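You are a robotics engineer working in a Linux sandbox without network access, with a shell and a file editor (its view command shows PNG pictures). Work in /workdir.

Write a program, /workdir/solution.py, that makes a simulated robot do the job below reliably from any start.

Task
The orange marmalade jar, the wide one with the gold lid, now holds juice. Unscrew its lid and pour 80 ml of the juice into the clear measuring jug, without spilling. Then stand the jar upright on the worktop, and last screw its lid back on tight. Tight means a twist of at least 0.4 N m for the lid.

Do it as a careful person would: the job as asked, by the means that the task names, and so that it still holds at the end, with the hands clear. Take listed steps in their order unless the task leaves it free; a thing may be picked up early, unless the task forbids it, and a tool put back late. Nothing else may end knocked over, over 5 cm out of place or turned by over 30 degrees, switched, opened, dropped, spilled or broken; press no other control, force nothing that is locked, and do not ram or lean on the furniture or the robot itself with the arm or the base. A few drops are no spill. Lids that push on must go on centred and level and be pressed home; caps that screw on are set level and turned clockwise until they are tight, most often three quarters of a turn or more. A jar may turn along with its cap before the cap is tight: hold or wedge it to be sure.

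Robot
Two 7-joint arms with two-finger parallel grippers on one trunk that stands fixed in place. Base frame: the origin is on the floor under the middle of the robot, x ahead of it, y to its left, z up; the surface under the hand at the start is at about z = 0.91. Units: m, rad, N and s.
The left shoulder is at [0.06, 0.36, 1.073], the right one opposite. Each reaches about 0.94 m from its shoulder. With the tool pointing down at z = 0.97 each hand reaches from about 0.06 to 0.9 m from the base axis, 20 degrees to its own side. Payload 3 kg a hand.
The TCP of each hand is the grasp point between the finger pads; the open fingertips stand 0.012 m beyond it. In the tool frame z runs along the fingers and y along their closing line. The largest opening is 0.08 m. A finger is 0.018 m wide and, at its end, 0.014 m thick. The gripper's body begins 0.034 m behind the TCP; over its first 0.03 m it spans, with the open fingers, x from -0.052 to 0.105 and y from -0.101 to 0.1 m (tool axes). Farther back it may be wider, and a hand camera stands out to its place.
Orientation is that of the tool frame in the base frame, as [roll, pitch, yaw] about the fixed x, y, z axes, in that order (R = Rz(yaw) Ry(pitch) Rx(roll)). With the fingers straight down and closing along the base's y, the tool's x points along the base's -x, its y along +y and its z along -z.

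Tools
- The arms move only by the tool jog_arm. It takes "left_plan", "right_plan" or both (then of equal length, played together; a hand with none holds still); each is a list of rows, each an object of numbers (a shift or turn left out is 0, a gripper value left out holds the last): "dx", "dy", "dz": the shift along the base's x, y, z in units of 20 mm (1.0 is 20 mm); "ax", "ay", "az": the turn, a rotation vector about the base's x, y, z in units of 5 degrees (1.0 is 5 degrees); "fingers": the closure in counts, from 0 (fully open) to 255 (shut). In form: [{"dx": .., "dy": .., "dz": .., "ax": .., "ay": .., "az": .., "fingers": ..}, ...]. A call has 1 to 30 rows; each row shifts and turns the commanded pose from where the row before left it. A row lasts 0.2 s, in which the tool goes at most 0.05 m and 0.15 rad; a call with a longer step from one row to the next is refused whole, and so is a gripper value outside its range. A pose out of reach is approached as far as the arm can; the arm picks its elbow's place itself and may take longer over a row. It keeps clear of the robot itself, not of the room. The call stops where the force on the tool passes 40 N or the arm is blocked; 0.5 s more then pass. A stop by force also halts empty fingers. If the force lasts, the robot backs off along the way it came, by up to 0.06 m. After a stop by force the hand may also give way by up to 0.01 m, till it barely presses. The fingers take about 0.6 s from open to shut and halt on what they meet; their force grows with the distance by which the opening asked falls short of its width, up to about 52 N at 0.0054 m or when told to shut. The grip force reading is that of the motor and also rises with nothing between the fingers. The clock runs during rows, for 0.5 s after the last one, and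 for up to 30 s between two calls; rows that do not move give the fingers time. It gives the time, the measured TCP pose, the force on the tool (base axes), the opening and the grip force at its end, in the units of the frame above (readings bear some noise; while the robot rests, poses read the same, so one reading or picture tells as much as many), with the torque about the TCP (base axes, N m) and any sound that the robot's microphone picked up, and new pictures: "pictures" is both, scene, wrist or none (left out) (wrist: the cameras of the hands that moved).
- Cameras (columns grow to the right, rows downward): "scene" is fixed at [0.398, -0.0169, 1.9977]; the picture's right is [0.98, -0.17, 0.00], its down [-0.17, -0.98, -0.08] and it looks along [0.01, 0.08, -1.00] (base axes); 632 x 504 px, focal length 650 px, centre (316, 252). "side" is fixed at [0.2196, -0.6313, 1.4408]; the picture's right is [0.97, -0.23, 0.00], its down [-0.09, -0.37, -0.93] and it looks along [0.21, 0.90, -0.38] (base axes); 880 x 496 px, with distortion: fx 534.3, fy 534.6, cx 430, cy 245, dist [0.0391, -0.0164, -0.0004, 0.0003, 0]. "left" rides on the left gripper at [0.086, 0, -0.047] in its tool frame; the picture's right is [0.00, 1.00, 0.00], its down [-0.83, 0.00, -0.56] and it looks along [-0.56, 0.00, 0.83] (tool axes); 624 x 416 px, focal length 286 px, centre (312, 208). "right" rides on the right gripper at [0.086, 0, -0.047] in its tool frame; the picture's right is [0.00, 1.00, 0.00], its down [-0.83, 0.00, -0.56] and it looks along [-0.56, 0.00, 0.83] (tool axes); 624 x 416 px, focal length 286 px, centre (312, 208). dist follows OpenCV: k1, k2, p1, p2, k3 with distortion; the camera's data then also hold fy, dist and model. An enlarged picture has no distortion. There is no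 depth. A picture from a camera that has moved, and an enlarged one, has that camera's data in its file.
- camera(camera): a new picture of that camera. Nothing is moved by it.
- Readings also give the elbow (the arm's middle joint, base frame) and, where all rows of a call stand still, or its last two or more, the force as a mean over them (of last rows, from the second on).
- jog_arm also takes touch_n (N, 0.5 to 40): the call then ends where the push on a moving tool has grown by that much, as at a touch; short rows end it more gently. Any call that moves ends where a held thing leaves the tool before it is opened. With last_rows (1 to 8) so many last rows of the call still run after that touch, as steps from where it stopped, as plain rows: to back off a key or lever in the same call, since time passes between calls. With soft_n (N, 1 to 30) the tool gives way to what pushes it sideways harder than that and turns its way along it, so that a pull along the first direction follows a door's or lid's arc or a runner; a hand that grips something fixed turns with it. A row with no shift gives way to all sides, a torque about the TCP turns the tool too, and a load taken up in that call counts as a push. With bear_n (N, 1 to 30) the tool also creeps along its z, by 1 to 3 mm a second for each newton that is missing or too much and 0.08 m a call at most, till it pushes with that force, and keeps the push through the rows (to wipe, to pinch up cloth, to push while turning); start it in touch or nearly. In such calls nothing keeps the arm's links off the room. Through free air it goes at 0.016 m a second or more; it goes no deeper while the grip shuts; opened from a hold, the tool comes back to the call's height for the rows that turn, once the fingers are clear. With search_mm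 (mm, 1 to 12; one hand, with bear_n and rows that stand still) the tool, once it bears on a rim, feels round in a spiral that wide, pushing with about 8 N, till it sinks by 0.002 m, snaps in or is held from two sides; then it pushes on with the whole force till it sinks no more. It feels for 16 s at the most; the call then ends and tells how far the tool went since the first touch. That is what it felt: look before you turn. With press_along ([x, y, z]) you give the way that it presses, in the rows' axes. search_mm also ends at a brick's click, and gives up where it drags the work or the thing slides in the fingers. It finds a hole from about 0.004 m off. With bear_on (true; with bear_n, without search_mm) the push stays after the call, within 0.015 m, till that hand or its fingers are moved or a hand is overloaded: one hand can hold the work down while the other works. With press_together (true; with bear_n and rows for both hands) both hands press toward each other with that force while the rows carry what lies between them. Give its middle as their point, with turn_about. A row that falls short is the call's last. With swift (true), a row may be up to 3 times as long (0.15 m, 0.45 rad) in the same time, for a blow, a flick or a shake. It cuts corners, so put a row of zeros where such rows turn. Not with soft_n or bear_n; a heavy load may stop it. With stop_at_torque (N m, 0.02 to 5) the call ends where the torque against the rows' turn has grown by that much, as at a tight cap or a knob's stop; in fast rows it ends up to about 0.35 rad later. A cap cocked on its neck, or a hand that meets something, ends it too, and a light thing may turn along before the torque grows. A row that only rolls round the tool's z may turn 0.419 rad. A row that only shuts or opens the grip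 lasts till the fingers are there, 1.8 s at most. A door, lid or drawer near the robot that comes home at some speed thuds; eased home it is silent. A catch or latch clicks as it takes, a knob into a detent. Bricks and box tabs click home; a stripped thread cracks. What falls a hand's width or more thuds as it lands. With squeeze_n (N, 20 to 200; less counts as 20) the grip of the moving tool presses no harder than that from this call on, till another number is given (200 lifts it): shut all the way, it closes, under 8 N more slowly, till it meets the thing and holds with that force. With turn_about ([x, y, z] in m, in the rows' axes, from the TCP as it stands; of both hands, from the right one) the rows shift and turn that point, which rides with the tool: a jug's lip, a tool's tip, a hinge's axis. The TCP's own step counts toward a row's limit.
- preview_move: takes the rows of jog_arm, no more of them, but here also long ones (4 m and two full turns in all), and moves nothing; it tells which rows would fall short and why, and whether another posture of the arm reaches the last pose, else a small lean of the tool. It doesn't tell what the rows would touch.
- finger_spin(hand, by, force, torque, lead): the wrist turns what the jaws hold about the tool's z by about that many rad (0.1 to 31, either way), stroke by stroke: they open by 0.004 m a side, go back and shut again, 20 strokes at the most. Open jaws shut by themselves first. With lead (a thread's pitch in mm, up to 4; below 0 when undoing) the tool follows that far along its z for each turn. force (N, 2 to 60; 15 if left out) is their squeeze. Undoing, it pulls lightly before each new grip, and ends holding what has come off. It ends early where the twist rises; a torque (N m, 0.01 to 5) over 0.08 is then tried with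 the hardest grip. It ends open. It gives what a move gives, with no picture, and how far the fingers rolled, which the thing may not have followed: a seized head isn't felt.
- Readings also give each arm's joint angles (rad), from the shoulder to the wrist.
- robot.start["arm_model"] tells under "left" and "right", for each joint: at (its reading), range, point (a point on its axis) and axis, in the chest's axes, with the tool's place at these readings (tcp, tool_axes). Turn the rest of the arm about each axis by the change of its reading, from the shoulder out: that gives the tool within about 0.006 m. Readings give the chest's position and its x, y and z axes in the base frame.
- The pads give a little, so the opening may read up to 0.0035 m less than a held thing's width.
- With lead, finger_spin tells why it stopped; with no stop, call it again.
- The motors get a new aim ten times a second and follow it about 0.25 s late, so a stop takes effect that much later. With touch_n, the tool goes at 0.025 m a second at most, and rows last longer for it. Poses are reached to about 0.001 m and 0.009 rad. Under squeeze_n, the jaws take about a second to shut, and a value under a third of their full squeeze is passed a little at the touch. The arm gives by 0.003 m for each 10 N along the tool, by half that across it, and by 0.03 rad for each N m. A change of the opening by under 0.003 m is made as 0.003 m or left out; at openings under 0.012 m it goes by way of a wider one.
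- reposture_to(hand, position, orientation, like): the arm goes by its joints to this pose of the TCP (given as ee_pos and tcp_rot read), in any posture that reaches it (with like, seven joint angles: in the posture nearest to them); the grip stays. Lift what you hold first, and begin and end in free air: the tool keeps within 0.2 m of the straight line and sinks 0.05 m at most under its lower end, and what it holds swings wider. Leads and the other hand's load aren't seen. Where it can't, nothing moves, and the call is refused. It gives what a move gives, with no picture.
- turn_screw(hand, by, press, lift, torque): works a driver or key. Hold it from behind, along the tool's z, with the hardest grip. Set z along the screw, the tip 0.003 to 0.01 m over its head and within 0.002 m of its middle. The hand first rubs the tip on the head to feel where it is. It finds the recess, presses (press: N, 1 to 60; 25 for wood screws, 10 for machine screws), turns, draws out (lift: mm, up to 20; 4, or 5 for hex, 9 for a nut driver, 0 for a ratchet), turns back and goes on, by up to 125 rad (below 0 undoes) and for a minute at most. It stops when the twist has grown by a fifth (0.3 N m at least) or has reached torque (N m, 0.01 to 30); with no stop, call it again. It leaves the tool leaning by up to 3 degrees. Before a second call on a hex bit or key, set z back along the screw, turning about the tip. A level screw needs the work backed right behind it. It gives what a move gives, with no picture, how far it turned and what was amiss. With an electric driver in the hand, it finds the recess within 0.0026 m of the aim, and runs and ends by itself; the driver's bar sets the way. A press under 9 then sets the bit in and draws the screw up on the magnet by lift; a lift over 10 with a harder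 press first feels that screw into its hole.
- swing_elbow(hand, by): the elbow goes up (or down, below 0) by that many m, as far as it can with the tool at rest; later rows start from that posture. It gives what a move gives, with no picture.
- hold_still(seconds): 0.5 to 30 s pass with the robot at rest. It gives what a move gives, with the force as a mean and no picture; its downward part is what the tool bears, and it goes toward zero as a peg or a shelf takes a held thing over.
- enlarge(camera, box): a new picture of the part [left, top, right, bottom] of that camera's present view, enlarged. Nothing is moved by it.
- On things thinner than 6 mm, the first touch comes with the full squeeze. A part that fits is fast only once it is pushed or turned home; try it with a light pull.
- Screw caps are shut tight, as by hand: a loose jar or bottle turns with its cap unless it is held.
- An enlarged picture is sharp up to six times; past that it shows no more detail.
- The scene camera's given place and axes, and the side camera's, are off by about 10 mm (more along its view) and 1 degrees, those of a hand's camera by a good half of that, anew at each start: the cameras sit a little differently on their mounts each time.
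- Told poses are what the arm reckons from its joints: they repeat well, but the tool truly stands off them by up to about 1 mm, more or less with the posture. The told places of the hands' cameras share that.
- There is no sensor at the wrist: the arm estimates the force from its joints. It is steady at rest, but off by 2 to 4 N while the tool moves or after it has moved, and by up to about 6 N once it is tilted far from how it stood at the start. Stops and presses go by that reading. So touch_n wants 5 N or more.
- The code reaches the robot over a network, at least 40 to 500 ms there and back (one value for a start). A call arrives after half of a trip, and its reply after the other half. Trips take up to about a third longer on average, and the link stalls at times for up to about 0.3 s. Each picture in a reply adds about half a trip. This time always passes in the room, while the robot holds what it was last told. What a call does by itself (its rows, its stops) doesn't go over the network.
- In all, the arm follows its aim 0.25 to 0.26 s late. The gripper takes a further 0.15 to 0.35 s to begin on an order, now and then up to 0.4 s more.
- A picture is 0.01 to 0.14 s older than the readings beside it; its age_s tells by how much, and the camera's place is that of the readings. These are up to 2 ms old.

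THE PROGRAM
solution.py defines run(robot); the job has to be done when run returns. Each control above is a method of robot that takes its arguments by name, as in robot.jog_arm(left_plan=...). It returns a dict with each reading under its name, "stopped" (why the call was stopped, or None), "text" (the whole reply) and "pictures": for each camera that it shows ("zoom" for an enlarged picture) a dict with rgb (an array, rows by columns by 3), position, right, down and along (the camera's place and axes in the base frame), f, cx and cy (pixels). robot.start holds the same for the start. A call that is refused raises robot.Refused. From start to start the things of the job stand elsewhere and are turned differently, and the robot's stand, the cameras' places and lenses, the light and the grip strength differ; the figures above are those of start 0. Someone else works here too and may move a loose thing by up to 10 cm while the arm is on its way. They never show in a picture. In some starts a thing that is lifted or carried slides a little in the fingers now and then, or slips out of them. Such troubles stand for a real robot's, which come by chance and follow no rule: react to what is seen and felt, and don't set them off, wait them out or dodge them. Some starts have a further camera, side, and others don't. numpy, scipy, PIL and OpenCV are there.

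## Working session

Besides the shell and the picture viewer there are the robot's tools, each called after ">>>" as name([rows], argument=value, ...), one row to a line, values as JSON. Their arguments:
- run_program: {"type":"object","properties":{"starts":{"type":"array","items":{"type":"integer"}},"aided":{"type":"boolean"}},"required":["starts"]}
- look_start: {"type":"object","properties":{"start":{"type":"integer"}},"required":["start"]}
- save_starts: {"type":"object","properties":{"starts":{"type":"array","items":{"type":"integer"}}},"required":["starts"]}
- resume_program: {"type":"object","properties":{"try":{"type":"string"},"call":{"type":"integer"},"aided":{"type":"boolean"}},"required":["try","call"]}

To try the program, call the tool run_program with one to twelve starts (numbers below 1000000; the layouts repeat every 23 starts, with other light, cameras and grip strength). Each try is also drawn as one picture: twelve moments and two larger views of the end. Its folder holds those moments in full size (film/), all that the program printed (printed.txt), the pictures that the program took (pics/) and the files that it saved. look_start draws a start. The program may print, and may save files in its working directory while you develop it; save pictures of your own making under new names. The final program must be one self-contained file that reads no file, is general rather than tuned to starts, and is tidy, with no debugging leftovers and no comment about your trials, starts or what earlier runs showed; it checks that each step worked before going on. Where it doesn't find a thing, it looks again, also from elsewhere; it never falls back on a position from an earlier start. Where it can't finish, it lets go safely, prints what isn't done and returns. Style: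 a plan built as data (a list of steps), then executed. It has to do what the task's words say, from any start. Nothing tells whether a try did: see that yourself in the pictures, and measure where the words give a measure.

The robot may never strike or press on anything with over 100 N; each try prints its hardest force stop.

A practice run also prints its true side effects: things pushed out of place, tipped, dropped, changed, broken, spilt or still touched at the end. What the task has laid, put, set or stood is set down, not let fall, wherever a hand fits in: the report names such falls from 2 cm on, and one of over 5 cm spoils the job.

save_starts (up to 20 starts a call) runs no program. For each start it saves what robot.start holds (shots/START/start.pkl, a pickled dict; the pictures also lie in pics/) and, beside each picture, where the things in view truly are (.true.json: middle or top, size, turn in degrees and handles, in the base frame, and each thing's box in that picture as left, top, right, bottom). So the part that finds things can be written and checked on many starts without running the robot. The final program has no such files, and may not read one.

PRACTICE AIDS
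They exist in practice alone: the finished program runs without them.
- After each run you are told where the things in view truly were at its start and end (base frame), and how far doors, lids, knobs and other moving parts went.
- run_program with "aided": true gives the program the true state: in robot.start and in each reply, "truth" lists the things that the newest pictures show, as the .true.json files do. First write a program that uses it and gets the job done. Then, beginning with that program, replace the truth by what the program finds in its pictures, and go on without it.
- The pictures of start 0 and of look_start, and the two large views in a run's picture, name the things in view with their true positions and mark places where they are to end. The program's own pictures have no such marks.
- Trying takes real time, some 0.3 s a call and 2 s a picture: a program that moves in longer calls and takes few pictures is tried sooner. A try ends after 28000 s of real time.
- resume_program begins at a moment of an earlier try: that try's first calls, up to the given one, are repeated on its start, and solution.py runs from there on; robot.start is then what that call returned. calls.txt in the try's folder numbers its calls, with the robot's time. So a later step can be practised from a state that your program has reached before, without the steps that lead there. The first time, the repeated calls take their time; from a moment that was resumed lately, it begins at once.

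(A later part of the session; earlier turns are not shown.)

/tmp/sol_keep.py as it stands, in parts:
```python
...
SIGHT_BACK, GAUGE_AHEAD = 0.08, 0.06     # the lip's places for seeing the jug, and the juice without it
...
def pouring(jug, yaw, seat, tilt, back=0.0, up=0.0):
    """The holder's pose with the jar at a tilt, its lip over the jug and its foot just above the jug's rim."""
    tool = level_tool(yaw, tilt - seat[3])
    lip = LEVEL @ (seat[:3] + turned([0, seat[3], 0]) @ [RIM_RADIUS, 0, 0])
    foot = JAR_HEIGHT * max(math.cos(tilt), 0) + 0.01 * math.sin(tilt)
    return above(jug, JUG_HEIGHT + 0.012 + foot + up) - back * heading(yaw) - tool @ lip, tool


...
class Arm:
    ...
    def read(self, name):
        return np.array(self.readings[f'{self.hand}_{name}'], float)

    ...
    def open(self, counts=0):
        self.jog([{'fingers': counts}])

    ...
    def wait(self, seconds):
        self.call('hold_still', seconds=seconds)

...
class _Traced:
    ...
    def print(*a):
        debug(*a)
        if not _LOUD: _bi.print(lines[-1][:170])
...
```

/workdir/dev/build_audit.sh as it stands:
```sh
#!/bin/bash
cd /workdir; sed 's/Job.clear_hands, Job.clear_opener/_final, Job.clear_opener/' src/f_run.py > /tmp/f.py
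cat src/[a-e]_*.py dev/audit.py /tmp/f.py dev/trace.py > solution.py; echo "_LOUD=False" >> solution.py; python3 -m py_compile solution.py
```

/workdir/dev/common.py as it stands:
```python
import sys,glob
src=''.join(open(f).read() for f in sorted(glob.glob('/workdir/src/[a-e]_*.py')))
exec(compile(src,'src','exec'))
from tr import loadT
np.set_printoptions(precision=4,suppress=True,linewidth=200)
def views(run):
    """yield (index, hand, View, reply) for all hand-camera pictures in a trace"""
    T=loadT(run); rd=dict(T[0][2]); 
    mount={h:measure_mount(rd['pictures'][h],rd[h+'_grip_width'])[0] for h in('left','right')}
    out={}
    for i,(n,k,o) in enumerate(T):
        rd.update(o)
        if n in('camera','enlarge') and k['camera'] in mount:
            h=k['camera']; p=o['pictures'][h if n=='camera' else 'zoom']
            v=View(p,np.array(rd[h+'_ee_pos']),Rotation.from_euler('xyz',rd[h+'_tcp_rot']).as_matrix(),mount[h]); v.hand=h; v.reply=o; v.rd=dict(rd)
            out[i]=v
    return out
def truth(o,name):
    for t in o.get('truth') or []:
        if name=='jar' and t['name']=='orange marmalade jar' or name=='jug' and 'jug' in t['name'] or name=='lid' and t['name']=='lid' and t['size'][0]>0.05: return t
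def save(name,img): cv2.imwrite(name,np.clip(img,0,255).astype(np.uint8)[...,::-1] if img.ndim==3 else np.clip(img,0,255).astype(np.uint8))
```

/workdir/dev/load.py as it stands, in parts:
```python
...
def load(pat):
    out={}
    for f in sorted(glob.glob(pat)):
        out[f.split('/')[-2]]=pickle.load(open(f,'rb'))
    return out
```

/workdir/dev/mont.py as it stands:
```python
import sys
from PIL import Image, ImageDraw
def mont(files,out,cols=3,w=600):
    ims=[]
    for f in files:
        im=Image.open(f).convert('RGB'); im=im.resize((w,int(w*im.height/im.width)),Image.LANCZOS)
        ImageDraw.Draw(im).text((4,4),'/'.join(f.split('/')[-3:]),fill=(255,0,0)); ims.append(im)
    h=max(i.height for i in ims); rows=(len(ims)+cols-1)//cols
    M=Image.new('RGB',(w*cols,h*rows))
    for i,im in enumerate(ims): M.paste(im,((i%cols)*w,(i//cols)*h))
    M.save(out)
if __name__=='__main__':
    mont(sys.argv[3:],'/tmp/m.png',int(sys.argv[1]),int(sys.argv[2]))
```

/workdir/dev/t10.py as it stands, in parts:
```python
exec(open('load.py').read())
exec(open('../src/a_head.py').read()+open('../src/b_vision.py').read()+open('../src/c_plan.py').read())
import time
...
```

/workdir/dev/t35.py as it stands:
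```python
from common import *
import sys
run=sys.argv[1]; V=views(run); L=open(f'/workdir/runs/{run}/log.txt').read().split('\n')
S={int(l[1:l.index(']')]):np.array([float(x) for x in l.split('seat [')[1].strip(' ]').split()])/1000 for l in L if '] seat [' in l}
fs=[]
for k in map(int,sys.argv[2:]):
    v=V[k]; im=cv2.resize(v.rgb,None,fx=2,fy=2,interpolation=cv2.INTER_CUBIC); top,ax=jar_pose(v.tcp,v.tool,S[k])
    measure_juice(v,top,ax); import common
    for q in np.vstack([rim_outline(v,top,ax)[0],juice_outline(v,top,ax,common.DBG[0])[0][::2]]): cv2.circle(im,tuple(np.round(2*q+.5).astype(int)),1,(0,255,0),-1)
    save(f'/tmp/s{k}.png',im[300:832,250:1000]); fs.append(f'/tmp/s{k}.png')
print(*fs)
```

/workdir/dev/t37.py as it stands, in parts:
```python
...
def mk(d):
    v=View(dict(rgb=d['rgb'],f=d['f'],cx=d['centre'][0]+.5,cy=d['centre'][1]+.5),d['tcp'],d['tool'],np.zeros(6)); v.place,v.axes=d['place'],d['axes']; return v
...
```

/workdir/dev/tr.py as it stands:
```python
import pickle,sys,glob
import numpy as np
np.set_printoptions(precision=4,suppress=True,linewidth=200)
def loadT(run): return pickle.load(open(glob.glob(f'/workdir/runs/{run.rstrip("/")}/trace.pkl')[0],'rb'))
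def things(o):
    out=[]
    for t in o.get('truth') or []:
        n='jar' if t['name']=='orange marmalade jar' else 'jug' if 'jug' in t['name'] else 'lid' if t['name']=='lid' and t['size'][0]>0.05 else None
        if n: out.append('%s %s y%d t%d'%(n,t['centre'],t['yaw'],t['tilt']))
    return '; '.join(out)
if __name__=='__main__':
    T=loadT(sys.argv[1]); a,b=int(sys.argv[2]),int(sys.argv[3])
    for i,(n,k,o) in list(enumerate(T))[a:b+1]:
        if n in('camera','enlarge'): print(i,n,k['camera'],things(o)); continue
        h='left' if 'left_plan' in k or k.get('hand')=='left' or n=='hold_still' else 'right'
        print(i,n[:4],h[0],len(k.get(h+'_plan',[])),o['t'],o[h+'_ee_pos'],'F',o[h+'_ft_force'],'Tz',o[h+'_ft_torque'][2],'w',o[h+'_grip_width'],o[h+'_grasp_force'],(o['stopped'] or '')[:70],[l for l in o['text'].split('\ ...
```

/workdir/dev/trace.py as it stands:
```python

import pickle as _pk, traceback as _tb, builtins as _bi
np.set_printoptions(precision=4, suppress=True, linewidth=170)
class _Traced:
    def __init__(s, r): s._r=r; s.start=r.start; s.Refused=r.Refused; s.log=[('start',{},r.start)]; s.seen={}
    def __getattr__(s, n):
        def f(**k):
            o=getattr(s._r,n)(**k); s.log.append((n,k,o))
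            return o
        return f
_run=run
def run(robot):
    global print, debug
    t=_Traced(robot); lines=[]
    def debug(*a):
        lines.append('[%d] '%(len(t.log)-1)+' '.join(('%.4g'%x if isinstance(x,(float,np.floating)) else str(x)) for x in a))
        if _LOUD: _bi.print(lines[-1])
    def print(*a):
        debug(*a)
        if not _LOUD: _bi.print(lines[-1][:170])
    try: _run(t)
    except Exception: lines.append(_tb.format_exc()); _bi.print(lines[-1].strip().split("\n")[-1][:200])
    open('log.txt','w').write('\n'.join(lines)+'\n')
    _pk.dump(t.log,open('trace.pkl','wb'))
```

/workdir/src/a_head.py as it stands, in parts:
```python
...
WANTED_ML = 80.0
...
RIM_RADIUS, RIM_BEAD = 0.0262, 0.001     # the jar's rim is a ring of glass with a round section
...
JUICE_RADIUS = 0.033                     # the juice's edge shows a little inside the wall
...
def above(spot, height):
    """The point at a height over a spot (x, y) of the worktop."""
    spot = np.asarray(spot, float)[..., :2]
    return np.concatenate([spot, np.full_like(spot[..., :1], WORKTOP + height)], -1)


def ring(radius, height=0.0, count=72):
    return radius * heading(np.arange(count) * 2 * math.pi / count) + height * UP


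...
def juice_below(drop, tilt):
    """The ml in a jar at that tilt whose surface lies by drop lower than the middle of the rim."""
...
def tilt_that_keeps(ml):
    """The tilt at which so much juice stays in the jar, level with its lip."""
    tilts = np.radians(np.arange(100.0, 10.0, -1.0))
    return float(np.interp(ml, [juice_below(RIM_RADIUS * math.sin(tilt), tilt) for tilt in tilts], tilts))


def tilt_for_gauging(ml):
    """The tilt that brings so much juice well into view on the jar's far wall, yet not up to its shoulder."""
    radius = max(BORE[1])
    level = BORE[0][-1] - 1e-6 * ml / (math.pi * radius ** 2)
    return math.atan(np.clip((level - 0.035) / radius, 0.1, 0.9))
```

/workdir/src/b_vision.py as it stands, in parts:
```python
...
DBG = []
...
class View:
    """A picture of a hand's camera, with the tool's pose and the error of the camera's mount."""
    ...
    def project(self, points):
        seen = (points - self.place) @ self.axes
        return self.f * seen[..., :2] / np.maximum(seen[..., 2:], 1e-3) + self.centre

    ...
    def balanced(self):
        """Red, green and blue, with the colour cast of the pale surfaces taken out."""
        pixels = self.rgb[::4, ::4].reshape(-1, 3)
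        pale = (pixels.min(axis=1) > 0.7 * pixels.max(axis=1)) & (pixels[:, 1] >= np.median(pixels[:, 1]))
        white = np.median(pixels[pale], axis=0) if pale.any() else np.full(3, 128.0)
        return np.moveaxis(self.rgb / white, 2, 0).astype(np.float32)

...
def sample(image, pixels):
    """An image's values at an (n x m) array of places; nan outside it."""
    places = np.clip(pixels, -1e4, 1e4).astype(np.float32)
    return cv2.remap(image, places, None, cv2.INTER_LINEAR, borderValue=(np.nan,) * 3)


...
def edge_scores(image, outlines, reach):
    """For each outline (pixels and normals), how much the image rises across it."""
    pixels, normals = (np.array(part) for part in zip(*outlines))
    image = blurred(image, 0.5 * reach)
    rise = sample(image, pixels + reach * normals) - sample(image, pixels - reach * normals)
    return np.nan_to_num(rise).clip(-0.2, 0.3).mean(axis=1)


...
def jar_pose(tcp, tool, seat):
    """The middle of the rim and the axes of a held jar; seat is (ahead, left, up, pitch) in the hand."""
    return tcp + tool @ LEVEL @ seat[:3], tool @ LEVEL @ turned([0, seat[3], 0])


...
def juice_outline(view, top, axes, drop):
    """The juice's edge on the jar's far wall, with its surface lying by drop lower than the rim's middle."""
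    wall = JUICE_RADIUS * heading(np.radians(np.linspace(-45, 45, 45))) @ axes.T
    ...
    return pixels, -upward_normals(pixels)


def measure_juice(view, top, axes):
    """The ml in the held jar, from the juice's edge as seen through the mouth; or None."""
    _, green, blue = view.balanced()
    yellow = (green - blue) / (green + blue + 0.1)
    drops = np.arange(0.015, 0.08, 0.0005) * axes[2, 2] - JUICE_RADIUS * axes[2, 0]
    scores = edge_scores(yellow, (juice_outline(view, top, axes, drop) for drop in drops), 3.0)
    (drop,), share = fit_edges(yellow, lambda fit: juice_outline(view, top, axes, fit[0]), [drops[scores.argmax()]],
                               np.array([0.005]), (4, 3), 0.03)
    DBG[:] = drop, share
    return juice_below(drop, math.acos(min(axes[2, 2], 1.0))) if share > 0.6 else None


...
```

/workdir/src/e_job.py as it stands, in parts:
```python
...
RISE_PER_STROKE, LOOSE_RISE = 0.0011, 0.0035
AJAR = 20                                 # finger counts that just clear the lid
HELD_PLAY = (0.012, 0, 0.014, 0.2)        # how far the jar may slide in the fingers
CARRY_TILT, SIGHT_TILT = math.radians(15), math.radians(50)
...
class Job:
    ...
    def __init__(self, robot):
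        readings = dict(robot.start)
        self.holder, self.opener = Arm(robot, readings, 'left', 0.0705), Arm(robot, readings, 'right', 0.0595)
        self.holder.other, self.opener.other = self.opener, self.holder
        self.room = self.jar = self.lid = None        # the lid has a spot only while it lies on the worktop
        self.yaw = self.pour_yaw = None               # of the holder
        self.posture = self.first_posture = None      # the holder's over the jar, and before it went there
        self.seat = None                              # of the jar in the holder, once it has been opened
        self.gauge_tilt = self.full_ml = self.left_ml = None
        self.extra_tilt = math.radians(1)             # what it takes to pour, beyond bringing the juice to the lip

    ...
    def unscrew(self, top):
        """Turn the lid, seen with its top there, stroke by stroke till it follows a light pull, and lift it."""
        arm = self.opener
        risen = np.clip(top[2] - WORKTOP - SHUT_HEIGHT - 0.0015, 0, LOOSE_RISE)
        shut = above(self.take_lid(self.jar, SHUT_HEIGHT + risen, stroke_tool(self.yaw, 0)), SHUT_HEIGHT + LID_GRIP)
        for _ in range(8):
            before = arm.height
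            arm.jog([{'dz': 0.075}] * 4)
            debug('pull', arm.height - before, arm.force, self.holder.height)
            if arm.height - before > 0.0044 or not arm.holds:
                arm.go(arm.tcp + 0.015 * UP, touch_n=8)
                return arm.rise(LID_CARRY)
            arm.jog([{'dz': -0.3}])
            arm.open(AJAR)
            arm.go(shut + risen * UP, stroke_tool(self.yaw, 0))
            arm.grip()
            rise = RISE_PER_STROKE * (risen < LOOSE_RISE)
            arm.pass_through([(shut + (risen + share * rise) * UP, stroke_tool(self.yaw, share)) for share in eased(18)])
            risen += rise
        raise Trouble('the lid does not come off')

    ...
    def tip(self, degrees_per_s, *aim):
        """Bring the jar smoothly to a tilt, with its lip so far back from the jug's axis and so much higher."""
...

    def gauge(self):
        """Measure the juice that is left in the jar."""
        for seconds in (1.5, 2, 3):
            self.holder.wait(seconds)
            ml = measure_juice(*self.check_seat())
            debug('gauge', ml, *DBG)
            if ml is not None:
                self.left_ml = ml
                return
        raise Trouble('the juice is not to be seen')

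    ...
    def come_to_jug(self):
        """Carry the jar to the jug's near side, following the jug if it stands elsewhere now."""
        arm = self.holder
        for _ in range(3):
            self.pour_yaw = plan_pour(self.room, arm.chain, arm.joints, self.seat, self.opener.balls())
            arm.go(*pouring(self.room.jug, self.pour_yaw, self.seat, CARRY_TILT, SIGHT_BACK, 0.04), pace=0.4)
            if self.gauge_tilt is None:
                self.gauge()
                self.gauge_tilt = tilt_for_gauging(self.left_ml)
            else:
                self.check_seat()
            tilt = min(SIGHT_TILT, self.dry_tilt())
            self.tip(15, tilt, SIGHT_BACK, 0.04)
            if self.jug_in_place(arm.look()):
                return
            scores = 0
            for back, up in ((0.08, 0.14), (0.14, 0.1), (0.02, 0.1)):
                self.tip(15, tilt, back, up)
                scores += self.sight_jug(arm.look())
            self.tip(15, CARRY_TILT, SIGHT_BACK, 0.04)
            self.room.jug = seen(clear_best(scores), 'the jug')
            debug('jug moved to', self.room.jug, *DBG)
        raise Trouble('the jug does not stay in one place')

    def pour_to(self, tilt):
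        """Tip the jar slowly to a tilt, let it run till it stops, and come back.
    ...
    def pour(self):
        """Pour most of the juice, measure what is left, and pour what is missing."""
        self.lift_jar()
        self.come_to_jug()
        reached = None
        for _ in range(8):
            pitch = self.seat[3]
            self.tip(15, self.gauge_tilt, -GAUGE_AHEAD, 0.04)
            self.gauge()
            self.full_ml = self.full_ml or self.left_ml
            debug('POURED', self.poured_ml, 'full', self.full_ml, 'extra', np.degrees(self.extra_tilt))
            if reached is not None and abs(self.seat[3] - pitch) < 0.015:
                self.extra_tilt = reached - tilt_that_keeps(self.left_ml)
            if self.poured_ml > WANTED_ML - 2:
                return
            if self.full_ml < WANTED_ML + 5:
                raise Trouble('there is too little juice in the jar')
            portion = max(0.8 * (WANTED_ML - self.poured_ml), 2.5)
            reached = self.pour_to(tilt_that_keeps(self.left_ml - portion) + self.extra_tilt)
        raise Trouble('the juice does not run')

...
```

View /tmp/m.png

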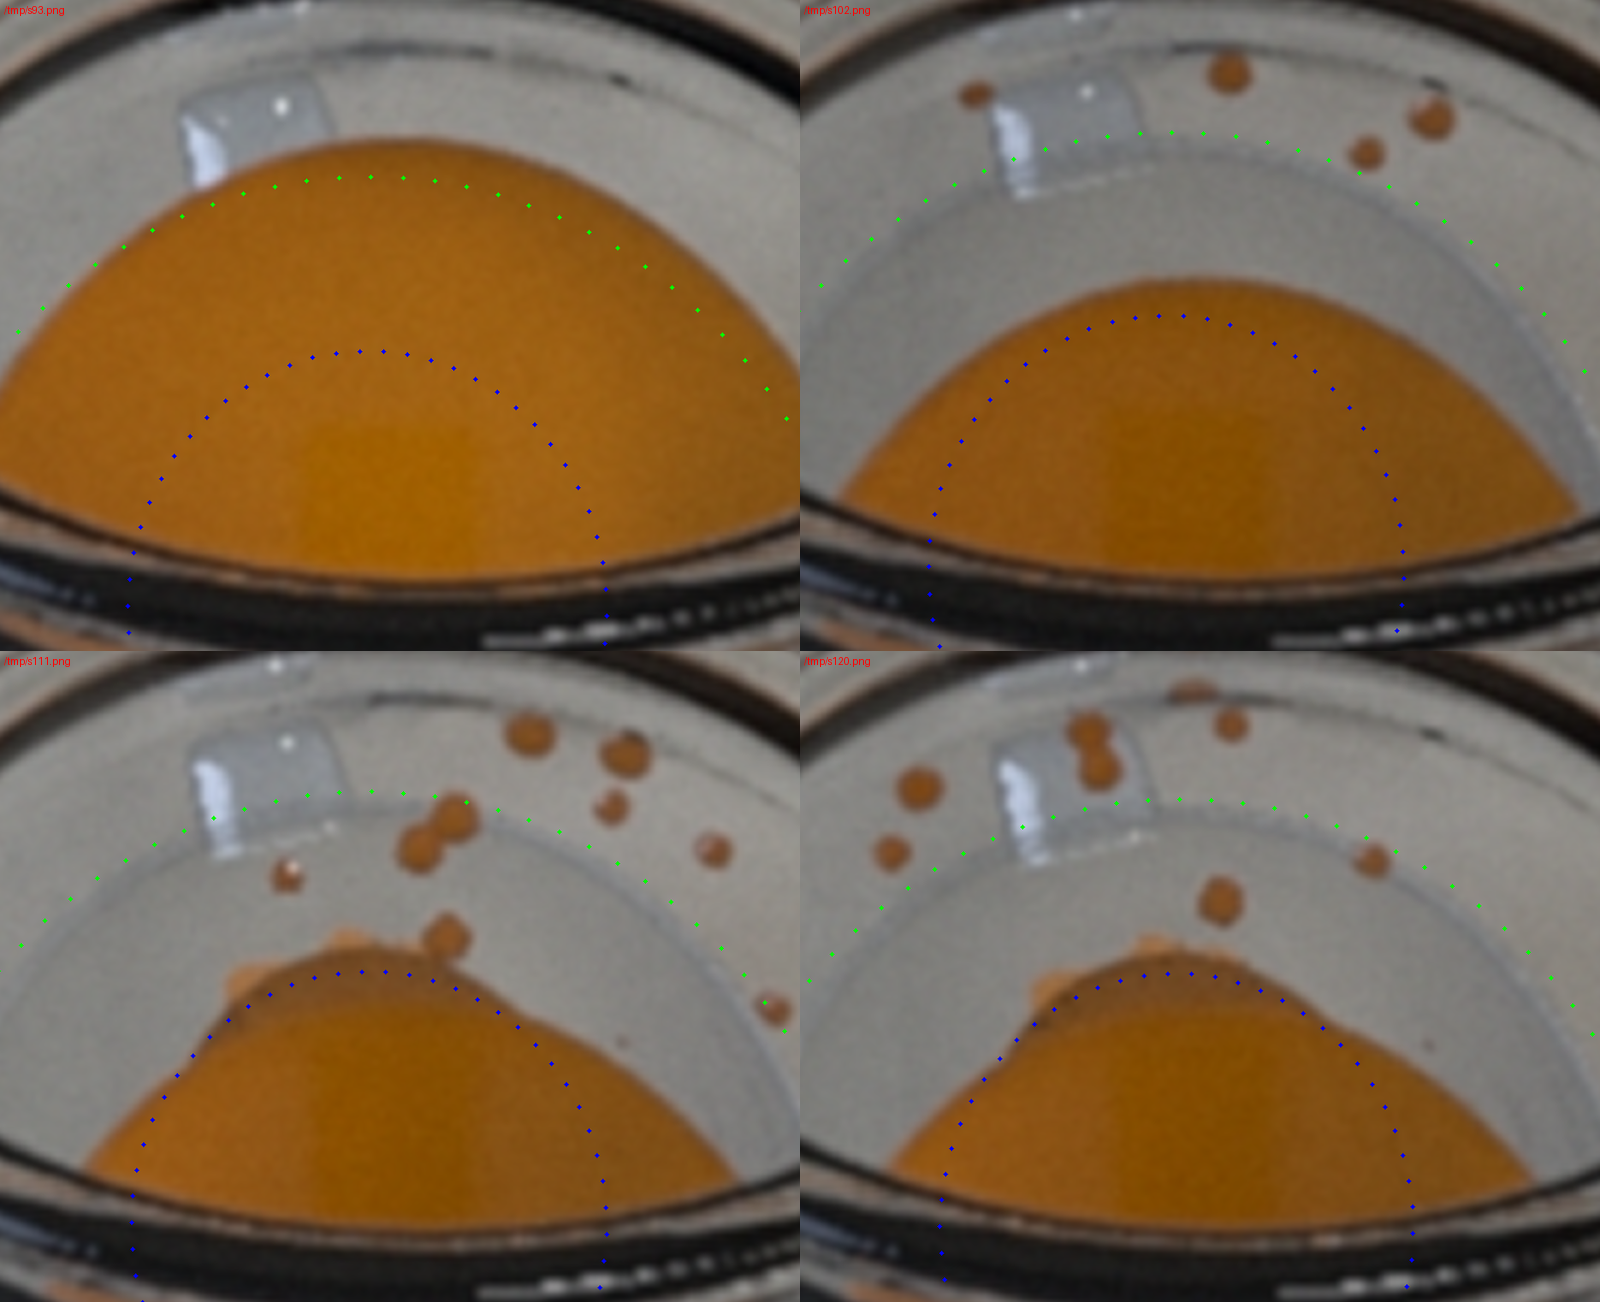

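```bash
cd /workdir/dev; cat > t47.py <<'E'
from common import *
from scipy.optimize import brentq
jug=np.array([0.5,0.2]); yaw=0.3
for seat in (np.array([.006,0,.0455,0]),np.array([.009,0,.0447,.01]),np.array([.012,0,.05,.1])):
  print(seat)
  for full in (100,108,120,137,150,165):
    tilt=tilt_for_gauging(full); out=[]
    for ahead,up in ((.06,.04),(.08,.04),(.09,.04),(.1,.04),(.08,.02),(.08,0.)):
        tcp,tool=pouring(jug,yaw,seat,tilt,-ahead,up)
        v=View(dict(rgb=np.zeros((4,4,3)),f=286,cx=312,cy=208),tcp,tool,np.zeros(6)); top,ax=jar_pose(tcp,tool,seat)
        drop=brentq(lambda d:juice_below(d,tilt)-(full-83),0,0.13)
        e=juice_outline(v,top,ax,drop)[0][:,1].min(); j=v.project(above(jug,.018)+ring(.047))[:,1].min()
        out.append('%5.0f'%(j-e))
    near_rim=v.project(top+ring(RIM_RADIUS)@ax.T)[:,1].max()
    print(full,'tilt %.0f'%np.degrees(tilt),'edge %.0f rim %.0f'%(e,near_rim),*out)
E
python3 t47.py; grep -h "pour yaw" ../runs/03[012]*/log.txt | awk '{print $5}' | sort -n | head -20 | tr '\n' ' '
```

```text
[0.006  0.     0.0455 0.    ]
100 tilt 42 edge 305 rim 323   -44   -26   -18    -9   -26   -26
108 tilt 42 edge 299 rim 323   -37   -20   -11    -2   -20   -20
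120 tilt 42 edge 291 rim 323   -29   -12    -3     6   -12   -12
137 tilt 39 edge 284 rim 323   -11     6    15    25     6     6
150 tilt 36 edge 282 rim 323     5    23    32    42    23    22
165 tilt 31 edge 281 rim 323    25    44    54    64    43    42
[0.009  0.     0.0447 0.01  ]
100 tilt 42 edge 303 rim 309   -40   -23   -14    -5   -23   -23
108 tilt 42 edge 296 rim 309   -34   -17    -8     1   -17   -17
120 tilt 42 edge 288 rim 309   -26    -9     0     9    -9    -9
137 tilt 39 edge 282 rim 309    -8    10    19    28     9     9
150 tilt 36 edge 280 rim 309     9    27    36    45    26    25
165 tilt 31 edge 279 rim 309    28    47    57    67    46    45
[0.012 0.    0.05  0.1  ]
100 tilt 42 edge 306 rim 263   -27    -9     0    10   -10   -10
108 tilt 42 edge 299 rim 263   -19    -2     8    17    -2    -3
120 tilt 42 edge 289 rim 263   -10     8    17    26     7     6
137 tilt 39 edge 282 rim 263     9    27    37    46    26    25
150 tilt 36 edge 280 rim 263    26    45    55    65    44    42
165 tilt 31 edge 279 rim 263    47    67    77    88    65    63
1.187 1.271 1.273 1.275 1.31 1.331 1.353 1.358 1.359 1.505 1.598 1.798 1.929 2.181 2.695 2.701 2.703 2.709 
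```

```bash
cd /workdir/dev; for r in ../runs/029_* ../runs/03[012]_*; do echo $(basename $r) $(grep POURED $r/log.txt | tail -1) $(grep "] gauge" $r/log.txt | awk '{printf "%s(%s) ",$3,$5}'); done | sort -k6 -n; python3 t31.py 03 | awk '{print $1,$2,$3,"true",$5*1.337, $3-$5*1.337}'
```

```text
029_start24
030_start24
031_start31
029_start23 [90] POURED 78.38 full 117.8 extra 3.128 2.798 121.2(0.9778) 117.8(1) 65.13(1) 46.72(0.9778) 39.39(0.9556)
031_start20 [135] POURED 79.04 full 120.7 extra 3.06 3.152 122.9(1) 120.7(1) 71.41(0.9556) 47.68(0.9778) 41.66(0.9556)
029_start16 [96] POURED 84.25 full 121.3 extra 3.004 2.365 124.1(1) 121.3(1) 66.26(0.9778) 48.39(0.9333) 37.09(0.8222)
029_start30 [110] POURED 81.88 full 121.4 extra 2.144 1.68 123.9(0.9556) 121.4(1) 61.7(0.9111) 46.71(0.8) 39.48(0.7333)
029_start4 [110] POURED 83.16 full 121.6 extra 2.096 1.042 125.4(1) 121.6(0.9778) 65.35(1) 45.65(1) 38.4(0.9333)
029_start25 [105] POURED 80.35 full 126.5 extra 1.549 1.408 128.9(1) 126.5(0.9778) 62.14(0.9111) 50.21(0.8) 46.18(0.8222)
031_start16 [100] POURED 80.74 full 133.1 extra 3.795 3.6 135.5(1) 133.1(1) 82.64(1) 63.18(0.9556) 52.38(0.9333)
031_start32 [126] POURED 79.48 full 133.8 extra 1.671 1.968 146.5(0.7778) 133.8(0.9556) 74.58(0.7778) 63.22(0.7111) 56.79(0.6444) None(0.6) 54.29(0.6222)
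032_start33 [120] POURED 79.53 full 137.4 extra 2.841 139(0.9778) 137.4(1) 85.45(0.9111) 60.65(0.9111) 57.85(0.7333)
029_start26 [97] POURED 80.51 full 140.2 extra 2.605 2.163 142.2(1) 140.2(1) 87.52(1) 67.06(0.9778) 59.71(0.9556)
031_start6 [269] POURED 84.43 full 142.4 extra 1 -3.902 144.8(1) 142.4(1) 86.15(1) 85.16(1) 86.78(1) 79.83(1) 66.23(1) 68.93(1) 69.89(1) 69.28(1) 69.64(1) 69.23(1) 69.53(1) 68.95(1) 69.34(1) 69.34(1) 68.89(1) 68.62(1) 57.94(0.9556)
032_start6 [114] POURED 85.54 full 144.5 extra 3.261 148.6(1) 144.5(1) 93.91(1) 69.02(1) 59.01(1)
032_start37 [137] POURED 85 full 148.5 extra 3.211 150.5(1) 148.5(1) 98.31(0.9778) 71.92(0.9778) 71.14(0.9778) 70.7(0.9778) 63.55(0.9556)
032_start36 [120] POURED 84.59 full 153.9 extra 2.734 155.9(1) 153.9(1) 102.6(1) 77.07(1) 69.35(1)
032_start35 [115] POURED 80.26 full 154.3 extra 3.371 155.6(1) 154.3(1) 102.1(1) 78.68(0.9778) 74.04(1)
029_start27 [142] POURED 76.87 full 158.7 extra 2.691 2.333 159.6(1) 158.7(0.9333) 107.8(1) 93.59(1) 89.04(1) 82.66(1) 82.52(1) 81.58(1) 81.78(1) 81.12(1)
031_start24 [100] POURED 80.57 full 160.8 extra 1.28 1.073 158.8(1) 160.8(1) 101.8(1) 84(1) 80.25(1)
032_start34 [119] POURED 79.66 full 162 extra 3.316 163.3(1) 162(1) 112(1) 88.75(0.9778) 82.38(1)
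032_start38 [114] POURED 79.31 full 162.1 extra 2.942 163.5(0.9111) 162.1(1) 111.1(0.8222) 85.17(0.6667) 84.19(0.6222) 82.76(0.6444)
032_start24 [105] POURED 84.5 full 163.1 extra 3.384 164.7(1) 163.1(1) 112.3(1) 88.33(1) 78.55(1)
031_start5 [105] POURED 77.53 full 170.6 extra 3.142 2.643 172(1) 170.6(1) 119.6(1) 93.05(1)
031_start27 [116] POURED 79.28 full 173.7 extra 4.354 3.942 174.3(1) 173.7(0.9111) 131.1(1) 104(0.9778) 94.46(1)
032_start39 [113] POURED 78.85 full 174 extra 3.048 176.1(1) 174(1) 123.2(1) 97.53(1) 96.51(1) 95.13(1)
031_start16 gauge 80.7 true 81.9581 -1.2581
031_start20 gauge 79.0 true 80.8885 -1.8885
031_start24 gauge 80.6 true 76.6101 3.9899
031_start27 gauge 79.3 true 79.4178 -0.1178
031_start32 gauge 79.5 true 79.4178 0.0822
031_start5 gauge 77.5 true 77.1449 0.3551
031_start6 gauge 84.4 true 76.3427 8.0573
032_start24 gauge 84.5 true 81.557 2.943
032_start33 gauge 79.5 true 75.1394 4.3606
032_start34 gauge 79.7 true 78.2145 1.4855
032_start35 gauge 80.3 true 79.9526 0.3474
032_start36 gauge 84.6 true 83.9636 0.6364
032_start37 gauge 85.0 true 83.9636 1.0364
032_start38 gauge 79.3 true 77.2786 2.0214
032_start39 gauge 78.9 true 78.3482 0.5518
032_start6 gauge 85.5 true 85.0332 0.4668grep: ../runs/030_start24/log.txt: No such file or directory
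grep: ../runs/030_start24/log.txt: No such file or directory
```

```bash
cd /workdir/dev; F=""; for r in 029_start23 031_start20 029_start16 029_start30 031_start32 032_start38; do k=$(grep "] gauge" ../runs/$r/log.txt | tail -1 | sed 's/\[\([0-9]*\)\].*/\1/'); python3 t35.py $r $k >/dev/null; mv /tmp/s$k.png /tmp/g_$r.png; F="$F /tmp/g_$r.png"; done; python3 mont.py 2 750 $F
```

```text
(no output)
```

View /tmp/m.png

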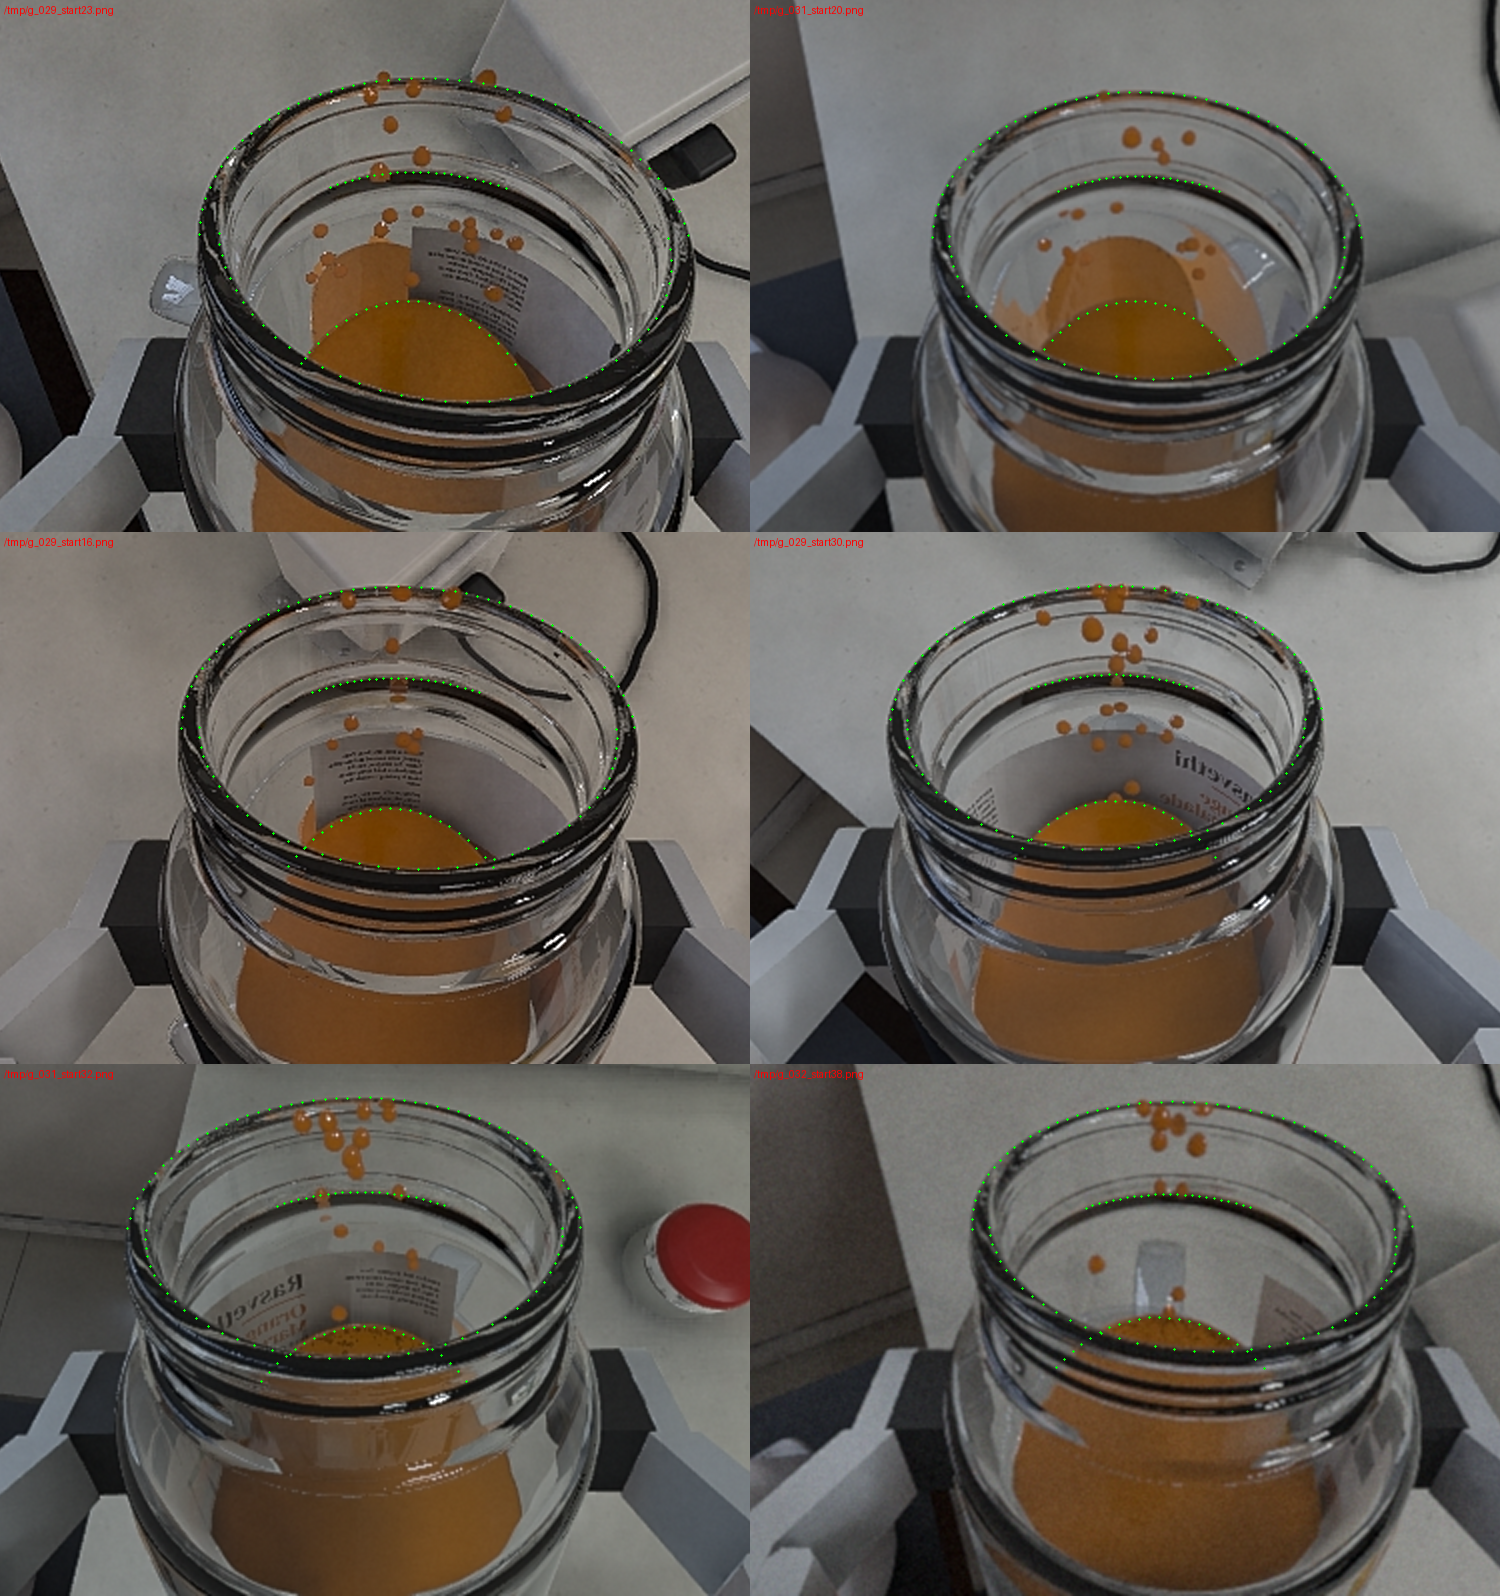

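```bash
cd /workdir/dev; cat t36.py t37.py common.py | head -80; time python3 t40.py
```

```text
from common import *
import pickle
D=[]
for r in sorted(glob.glob('/workdir/runs/02[6-9]_start*')+glob.glob('/workdir/runs/031_start*')):
    run=r.split('/')[-1]
    try: L=open(r+'/log.txt').read().split('\n'); V=views(run)
    except Exception as e: print(run,e); continue
    prev=standing_seat(POUR_DEPTH)
    for i,l in enumerate(L):
        if '] seat [' in l:
            k=int(l[1:l.index(']')]); s=np.array([float(x) for x in l.split('seat [')[1].split(']')[0].split()])/1000
            v=V[k]; kind='gauge' if ' gauge ' in L[i+1] else 'jug' if ' jug ' in L[i+1] else 'stand' if v.tcp[2]<0.98 else 'other'
            t=truth(v.reply,'jar')
            D.append(dict(run=run,k=k,seat=s,kind=kind,rgb=v.rgb.astype(np.uint8),f=v.f,centre=v.centre,tcp=v.tcp,tool=v.tool,place=v.place,axes=v.axes,truth=t))
pickle.dump(D,open('/tmp/S.pkl','wb')); print(len(D))
from common import *
import pickle
D=pickle.load(open('/tmp/S.pkl','rb'))
def mk(d):
    v=View(dict(rgb=d['rgb'],f=d['f'],cx=d['centre'][0]+.5,cy=d['centre'][1]+.5),d['tcp'],d['tool'],np.zeros(6)); v.place,v.axes=d['place'],d['axes']; return v
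if __name__=='__main__':
    ims=[]
    for d in D[::9][:48]:
        v=mk(d); top,ax=jar_pose(v.tcp,v.tool,d['seat'])
        P=np.array([top+(0.0262*heading(np.radians(np.linspace(-80,80,160)))-z*UP)@ax.T for z in np.arange(-0.003,0.027,0.00025)])
        im=np.nan_to_num(sample(v.rgb,v.project(P))); im*=150/np.percentile(im,80); im=np.ascontiguousarray(im.clip(0,255)); cv2.putText(im,'%s %d'%(d['kind'][0],1000*d['seat'][3]),(2,115),0,.4,(255,0,0)); ims.append(im)
    ims+= [ims[0]*0]*(-len(ims)%8)
    save('/tmp/m.png',np.vstack([np.hstack(ims[i:i+8]) for i in range(0,len(ims),8)]))
import sys,glob
src=''.join(open(f).read() for f in sorted(glob.glob('/workdir/src/[a-e]_*.py')))
exec(compile(src,'src','exec'))
from tr import loadT
np.set_printoptions(precision=4,suppress=True,linewidth=200)
def views(run):
    """yield (index, hand, View, reply) for all hand-camera pictures in a trace"""
    T=loadT(run); rd=dict(T[0][2]); 
    mount={h:measure_mount(rd['pictures'][h],rd[h+'_grip_width'])[0] for h in('left','right')}
    out={}
    for i,(n,k,o) in enumerate(T):
        rd.update(o)
        if n in('camera','enlarge') and k['camera'] in mount:
            h=k['camera']; p=o['pictures'][h if n=='camera' else 'zoom']
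            v=View(p,np.array(rd[h+'_ee_pos']),Rotation.from_euler('xyz',rd[h+'_tcp_rot']).as_matrix(),mount[h]); v.hand=h; v.reply=o; v.rd=dict(rd)
            out[i]=v
    return out
def truth(o,name):
    for t in o.get('truth') or []:
        if name=='jar' and t['name']=='orange marmalade jar' or name=='jug' and 'jug' in t['name'] or name=='lid' and t['name']=='lid' and t['size'][0]>0.05: return t
def save(name,img): cv2.imwrite(name,np.clip(img,0,255).astype(np.uint8)[...,::-1] if img.ndim==3 else np.clip(img,0,255).astype(np.uint8))
028_start10 err nan s22 g23 j17 g18 j13 g16 j13 g18 o28 s17
028_start16 err nan s8 g9 j-6 g-4 j19 g-5 j-5 g-8 j-7 g-7 o-7 s10
028_start20 err nan s29 g26 j24 g25 j10 g-2 j-8 g-2 j-3 g-2 o1 s27
028_start5 err nan s12 g15 j-4 g11 j17 g10 j4 g10 o12 s5
028_start6 err nan s13 g12 j13 g11 j1 g8 j74 g8 j5 g7 j6 g8 o13 s12
028_start8 err nan s12 g10 j8 g10 j15 g8 j5 g8 j4 g6 o7 s7
029_start16 err 1.6 s11 g12 j10 g10 j15 g10 j7 g0 j-2 g-1 o0 s6
029_start23 err 0.6 s23 g21 j18 g18 j31 g17 j17 g17 j15 g17 o15 s23
029_start25 err -0.6 s8 g9 j6 g8 j19 g7 j-3 g7 j0 g7 o8 s5
029_start26 err 0.4 s13 g11 j10 g11 j33 g10 j6 g8 j-9 g9 o12 s15
029_start27 err 0.1 s19 g18 j7 g18 j39 g16 j22 g15 j14 g15 j14 g14 j8 g14 j10 g14 j13 g13 j13 j12 g13 o15 s15
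029_start30 err 0.2 s8 g11 j4 g10 j25 g7 j12 g7 j5 g6 o4 s0
029_start4 err -2.0 s13 g14 j11 g14 j12 g10 j6 g11 j5 g10 o13 s10
031_start16 err -0.0 s6 g6 j-2 g-1 j-2 g-2 j-3 g0 j-3 g-1 o-1 s4
031_start20 err -1.1 s30 g27 j24 g25 j19 g14 j6 g12 j10 g11 o22 s27
031_start24 err 2.1 s16 g11 j-4 g7 j3 g8 j37 g8 j-3 g7 o12 s14
031_start27 err 0.8 s15 g19 j7 g19 j41 g18 j22 g17 j18 g17 o16 s30
031_start31 err nan s23
031_start32 err 0.1 s12 g14 j13 g17 j15 g12 j9 g12 j6 g11 j9 g10 g12 o14 s12
031_start5 err 2.4 s12 g15 j-4 g-24 j-19 g-26 j-31 g-25 o-23 s16
031_start6 err -4.1 s-2 g14 j13 g12 j16 g-47 j-51 g-46 j-51 g-138 j-139 g-137 j-146 g-138 j-147 g-138 j-145 g-137 j-145 j-137 g-138 j-142 g-138 j-143
[0.6034 0.6293 0.6379 0.6379 0.6466 0.6466 0.6638 0.6638 0.6724 0.6724 0.6724 0.6724 0.6897 0.6897 0.6983] 0.0383454422198091 1.607514849672522 [0.5358 2.0985 2.4544]
real	2m18.864s
user	4m5.412s
sys	0m1.452s
```

```bash
cd /workdir/dev; sed -i "s#glob.glob('/workdir/runs/031_start\*')#glob.glob('/workdir/runs/03[1-9]_start*')#" t36.py; python3 t36.py; cat > t48.py <<'E'
from t37 import *
rows=[]
for d in D:
    if d['kind']!='gauge' or d['run']<'029': continue
    v=mk(d); top,axes=jar_pose(v.tcp,v.tool,d['seat'])
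    _, green, blue = v.balanced(); yellow = (green - blue) / (green + blue + 0.1)
    drops = np.arange(0.015, 0.08, 0.0005) * axes[2, 2] - JUICE_RADIUS * axes[2, 0]
    o=[]
    for im in (yellow,yellow.clip(0)**2,yellow.clip(0)**3):
        s=edge_scores(im,(juice_outline(v,top,axes,x) for x in drops),3.0); k=s.argmax(); far=abs(np.arange(len(s))-k)>6
        o+= [k,s[k],s[far].max()/s[k]]
    px=juice_outline(v,top,axes,drops[o[0]])[0]
    rows.append((d['run'],d['k'],*o,np.nanmedian(sample(yellow,(px+[0,5])[None]))))
for j in (4,7,10):
    print('worst by',j)
    for r in sorted(rows,key=lambda r:-r[j])[:7]: print(r[0],r[1],' '.join('%.2f'%x for x in r[2:]))
print(np.percentile([r[-1] for r in rows],[0,5,50,100]), max(abs(r[2]-r[8]) for r in rows))
E
python3 t48.py
```

```text
562
worst by 4
029_start16 78 68.00 0.30 0.97 72.00 0.28 0.32 72.00 0.21 0.37 0.59
031_start24 91 78.00 0.30 0.95 82.00 0.26 0.21 83.00 0.15 0.18 0.51
031_start16 91 79.00 0.29 0.94 83.00 0.26 0.33 83.00 0.19 0.40 0.59
031_start5 105 81.00 0.30 0.91 84.00 0.26 0.34 85.00 0.15 0.27 0.54
029_start30 101 82.00 0.24 0.89 86.00 0.20 0.39 87.00 0.13 0.49 0.50
031_start24 82 69.00 0.30 0.88 73.00 0.26 0.16 73.00 0.15 0.20 0.51
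029_start30 92 71.00 0.28 0.86 75.00 0.23 0.36 76.00 0.15 0.43 0.53
worst by 7
031_start20 126 89.00 0.26 0.47 89.00 0.20 0.49 90.00 0.14 0.51 0.50
031_start6 238 84.00 0.30 0.65 83.00 0.21 0.45 84.00 0.11 0.44 0.48
031_start20 117 73.00 0.28 0.41 73.00 0.22 0.45 74.00 0.16 0.45 0.52
031_start6 153 88.00 0.30 0.84 86.00 0.22 0.45 87.00 0.12 0.41 0.49
032_start6 114 91.00 0.30 0.50 91.00 0.22 0.44 92.00 0.13 0.54 0.49
029_start30 110 89.00 0.23 0.69 91.00 0.18 0.44 93.00 0.11 0.49 0.52
029_start4 92 71.00 0.30 0.82 74.00 0.26 0.43 75.00 0.17 0.44 0.55
worst by 10
029_start26 97 85.00 0.28 0.41 85.00 0.19 0.32 86.00 0.10 0.67 0.49
031_start6 117 78.00 0.30 0.38 79.00 0.22 0.36 80.00 0.12 0.66 0.50
029_start26 88 78.00 0.30 0.76 81.00 0.21 0.30 82.00 0.11 0.63 0.47
032_start6 96 71.00 0.30 0.29 72.00 0.23 0.34 73.00 0.13 0.62 0.50
029_start26 79 67.00 0.30 0.70 70.00 0.23 0.29 70.00 0.12 0.60 0.49
032_start6 105 85.00 0.30 0.35 86.00 0.22 0.31 87.00 0.12 0.57 0.49
032_start6 87 43.00 0.30 0.47 46.00 0.26 0.32 46.00 0.15 0.56 0.53
[0.3091 0.47   0.5106 0.6059] 5
```

```bash
cd /workdir/dev; cat > t49.py <<'E'
from t37 import *
import common,sys
out={}
for d in D:
    if d['kind']!='gauge' or d['run']<'029': continue
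    v=mk(d); ml=measure_juice(v,*jar_pose(v.tcp,v.tool,d['seat'])); out[d['run'],d['k']]=(ml or np.nan,common.DBG[1])
pickle.dump(out,open(sys.argv[1],'wb'))
E
python3 t49.py /tmp/a.pkl
cd ..; python3 - <<'E'
p='src/b_vision.py'; s=open(p).read()
s=s.replace("""    scores = edge_scores(yellow, (juice_outline(view, top, axes, drop) for drop in drops), 3.0)""","""    scores = edge_scores(yellow.clip(0) ** 2, (juice_outline(view, top, axes, drop) for drop in drops), 3.0)""")
s=s.replace('''    """The ml in the held jar, from the juice's edge as seen through the mouth; or None."""
''','''    """The ml in the held jar, from the juice's edge as seen through the mouth; or None.

    The search favours the deepest yellow, as the jug's juice may show through the glass, paler.
    """
''')
open(p,'w').write(s)
E
cd dev; python3 t49.py /tmp/b.pkl; python3 - <<'E'
import pickle,numpy as np
a,b=(pickle.load(open(f'/tmp/{x}.pkl','rb')) for x in 'ab')
for k in a:
    if not abs(a[k][0]-b[k][0])<0.3: print(k,np.round(a[k],2),np.round(b[k],2))
print(len(a))
E
```

```text
('031_start32', 115) [57.5   0.64] [nan 0.6]
('031_start32', 124) [nan 0.6] [54.74  0.62]
('031_start32', 126) [54.88  0.62] [nan 0.6]
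139
```

```bash
cd /workdir; python3 - <<'E'
import glob,re
A=[];L=[]
for f in glob.glob('runs/03[12]_*/log.txt'):
    ls=open(f).read().split('\n'); p=[]
    for i,l in enumerate(ls):
        if '] pull ' in l:
            n=[float(x) for x in re.findall(r'-?\d+\.?\d*(?:e-?\d+)?',l.split('pull')[1])]
            last='] pull ' not in ls[i+1]
            (L if last else A).append((round(1000*n[0]+0.3*n[3],1),round(1000*n[0],1),round(n[3],1)))
print(sorted(A)[-8:]); print(sorted(L)[:8])
E
python3 - <<'E'
p='/workdir/src/e_job.py'; s=open(p).read()
def rep(a,b):
    global s
    assert s.count(a)==1,a
    s=s.replace(a,b)
rep("self.extra_tilt = math.radians(1)  ","self.extra_tilt = math.radians(3)  ")
rep("if arm.height - before > 0.0044 or not arm.holds:","if arm.height - before + GIVE * arm.force[2] > 0.002 or not arm.holds:")
rep("AJAR = 20 ","GIVE = 0.0003                             # how far an arm yields along its tool, per N\nAJAR = 20 ")
rep('''    def gauge(self):
        """Measure the juice that is left in the jar."""
        for seconds in (1.5, 2, 3):
            self.holder.wait(seconds)
''','''    def gauge(self, tilt, back):
        """Measure the juice that is left in the jar, at that tilt or, if its edge is hidden there, a steeper one."""
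        for more in np.radians([0, 6, 12]):
            self.tip(15, tilt + more, back, 0.04)
            self.holder.wait(1.5)
''')
rep("                self.gauge()\n                self.gauge_tilt","                self.gauge(CARRY_TILT, SIGHT_BACK)\n                self.gauge_tilt")
rep('''            self.tip(15, self.gauge_tilt, -GAUGE_AHEAD, 0.04)
            self.gauge()
''','''            self.gauge(self.gauge_tilt, -GAUGE_AHEAD)
''')
rep('''            if reached is not None and abs(self.seat[3] - pitch) < 0.015:
                self.extra_tilt = reached - tilt_that_keeps(self.left_ml)
            if self.poured_ml > WANTED_ML - 2:
                return
''','''            missing = WANTED_ML - self.poured_ml
            if missing < 3.5:
                return
''')
rep('''            portion = max(0.8 * (WANTED_ML - self.poured_ml), 2.5)
            reached = self.pour_to(tilt_that_keeps(self.left_ml - portion) + self.extra_tilt)
''','''            steady = reached is not None and abs(self.seat[3] - pitch) < 0.015
            if steady:
                self.extra_tilt = reached - tilt_that_keeps(self.left_ml)
            portion = missing - 1.5 if steady and missing < 40 else 0.65 * missing
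            reached = self.pour_to(tilt_that_keeps(self.left_ml - max(portion, 3)) + self.extra_tilt)
''')
open(p,'w').write(s)
E
dev/build_audit.sh
```

```text
[(112.5, 112.8, -1.0), (112.5, 113.3, -2.5), (112.7, 113.2, -1.6), (112.9, 112.9, -0.1), (113.4, 113.5, -0.4), (113.5, 114.0, -1.8), (113.5, 114.0, -1.6), (114.9, 114.7, 0.6)]
[(4.5, 4.6, -0.4), (4.7, 5.0, -1.0), (5.4, 5.6, -0.8), (5.4, 5.6, -0.6), (5.5, 6.0, -1.6), (5.7, 5.9, -0.5), (6.0, 6.0, -0.1), (6.2, 6.5, -0.9)]
```

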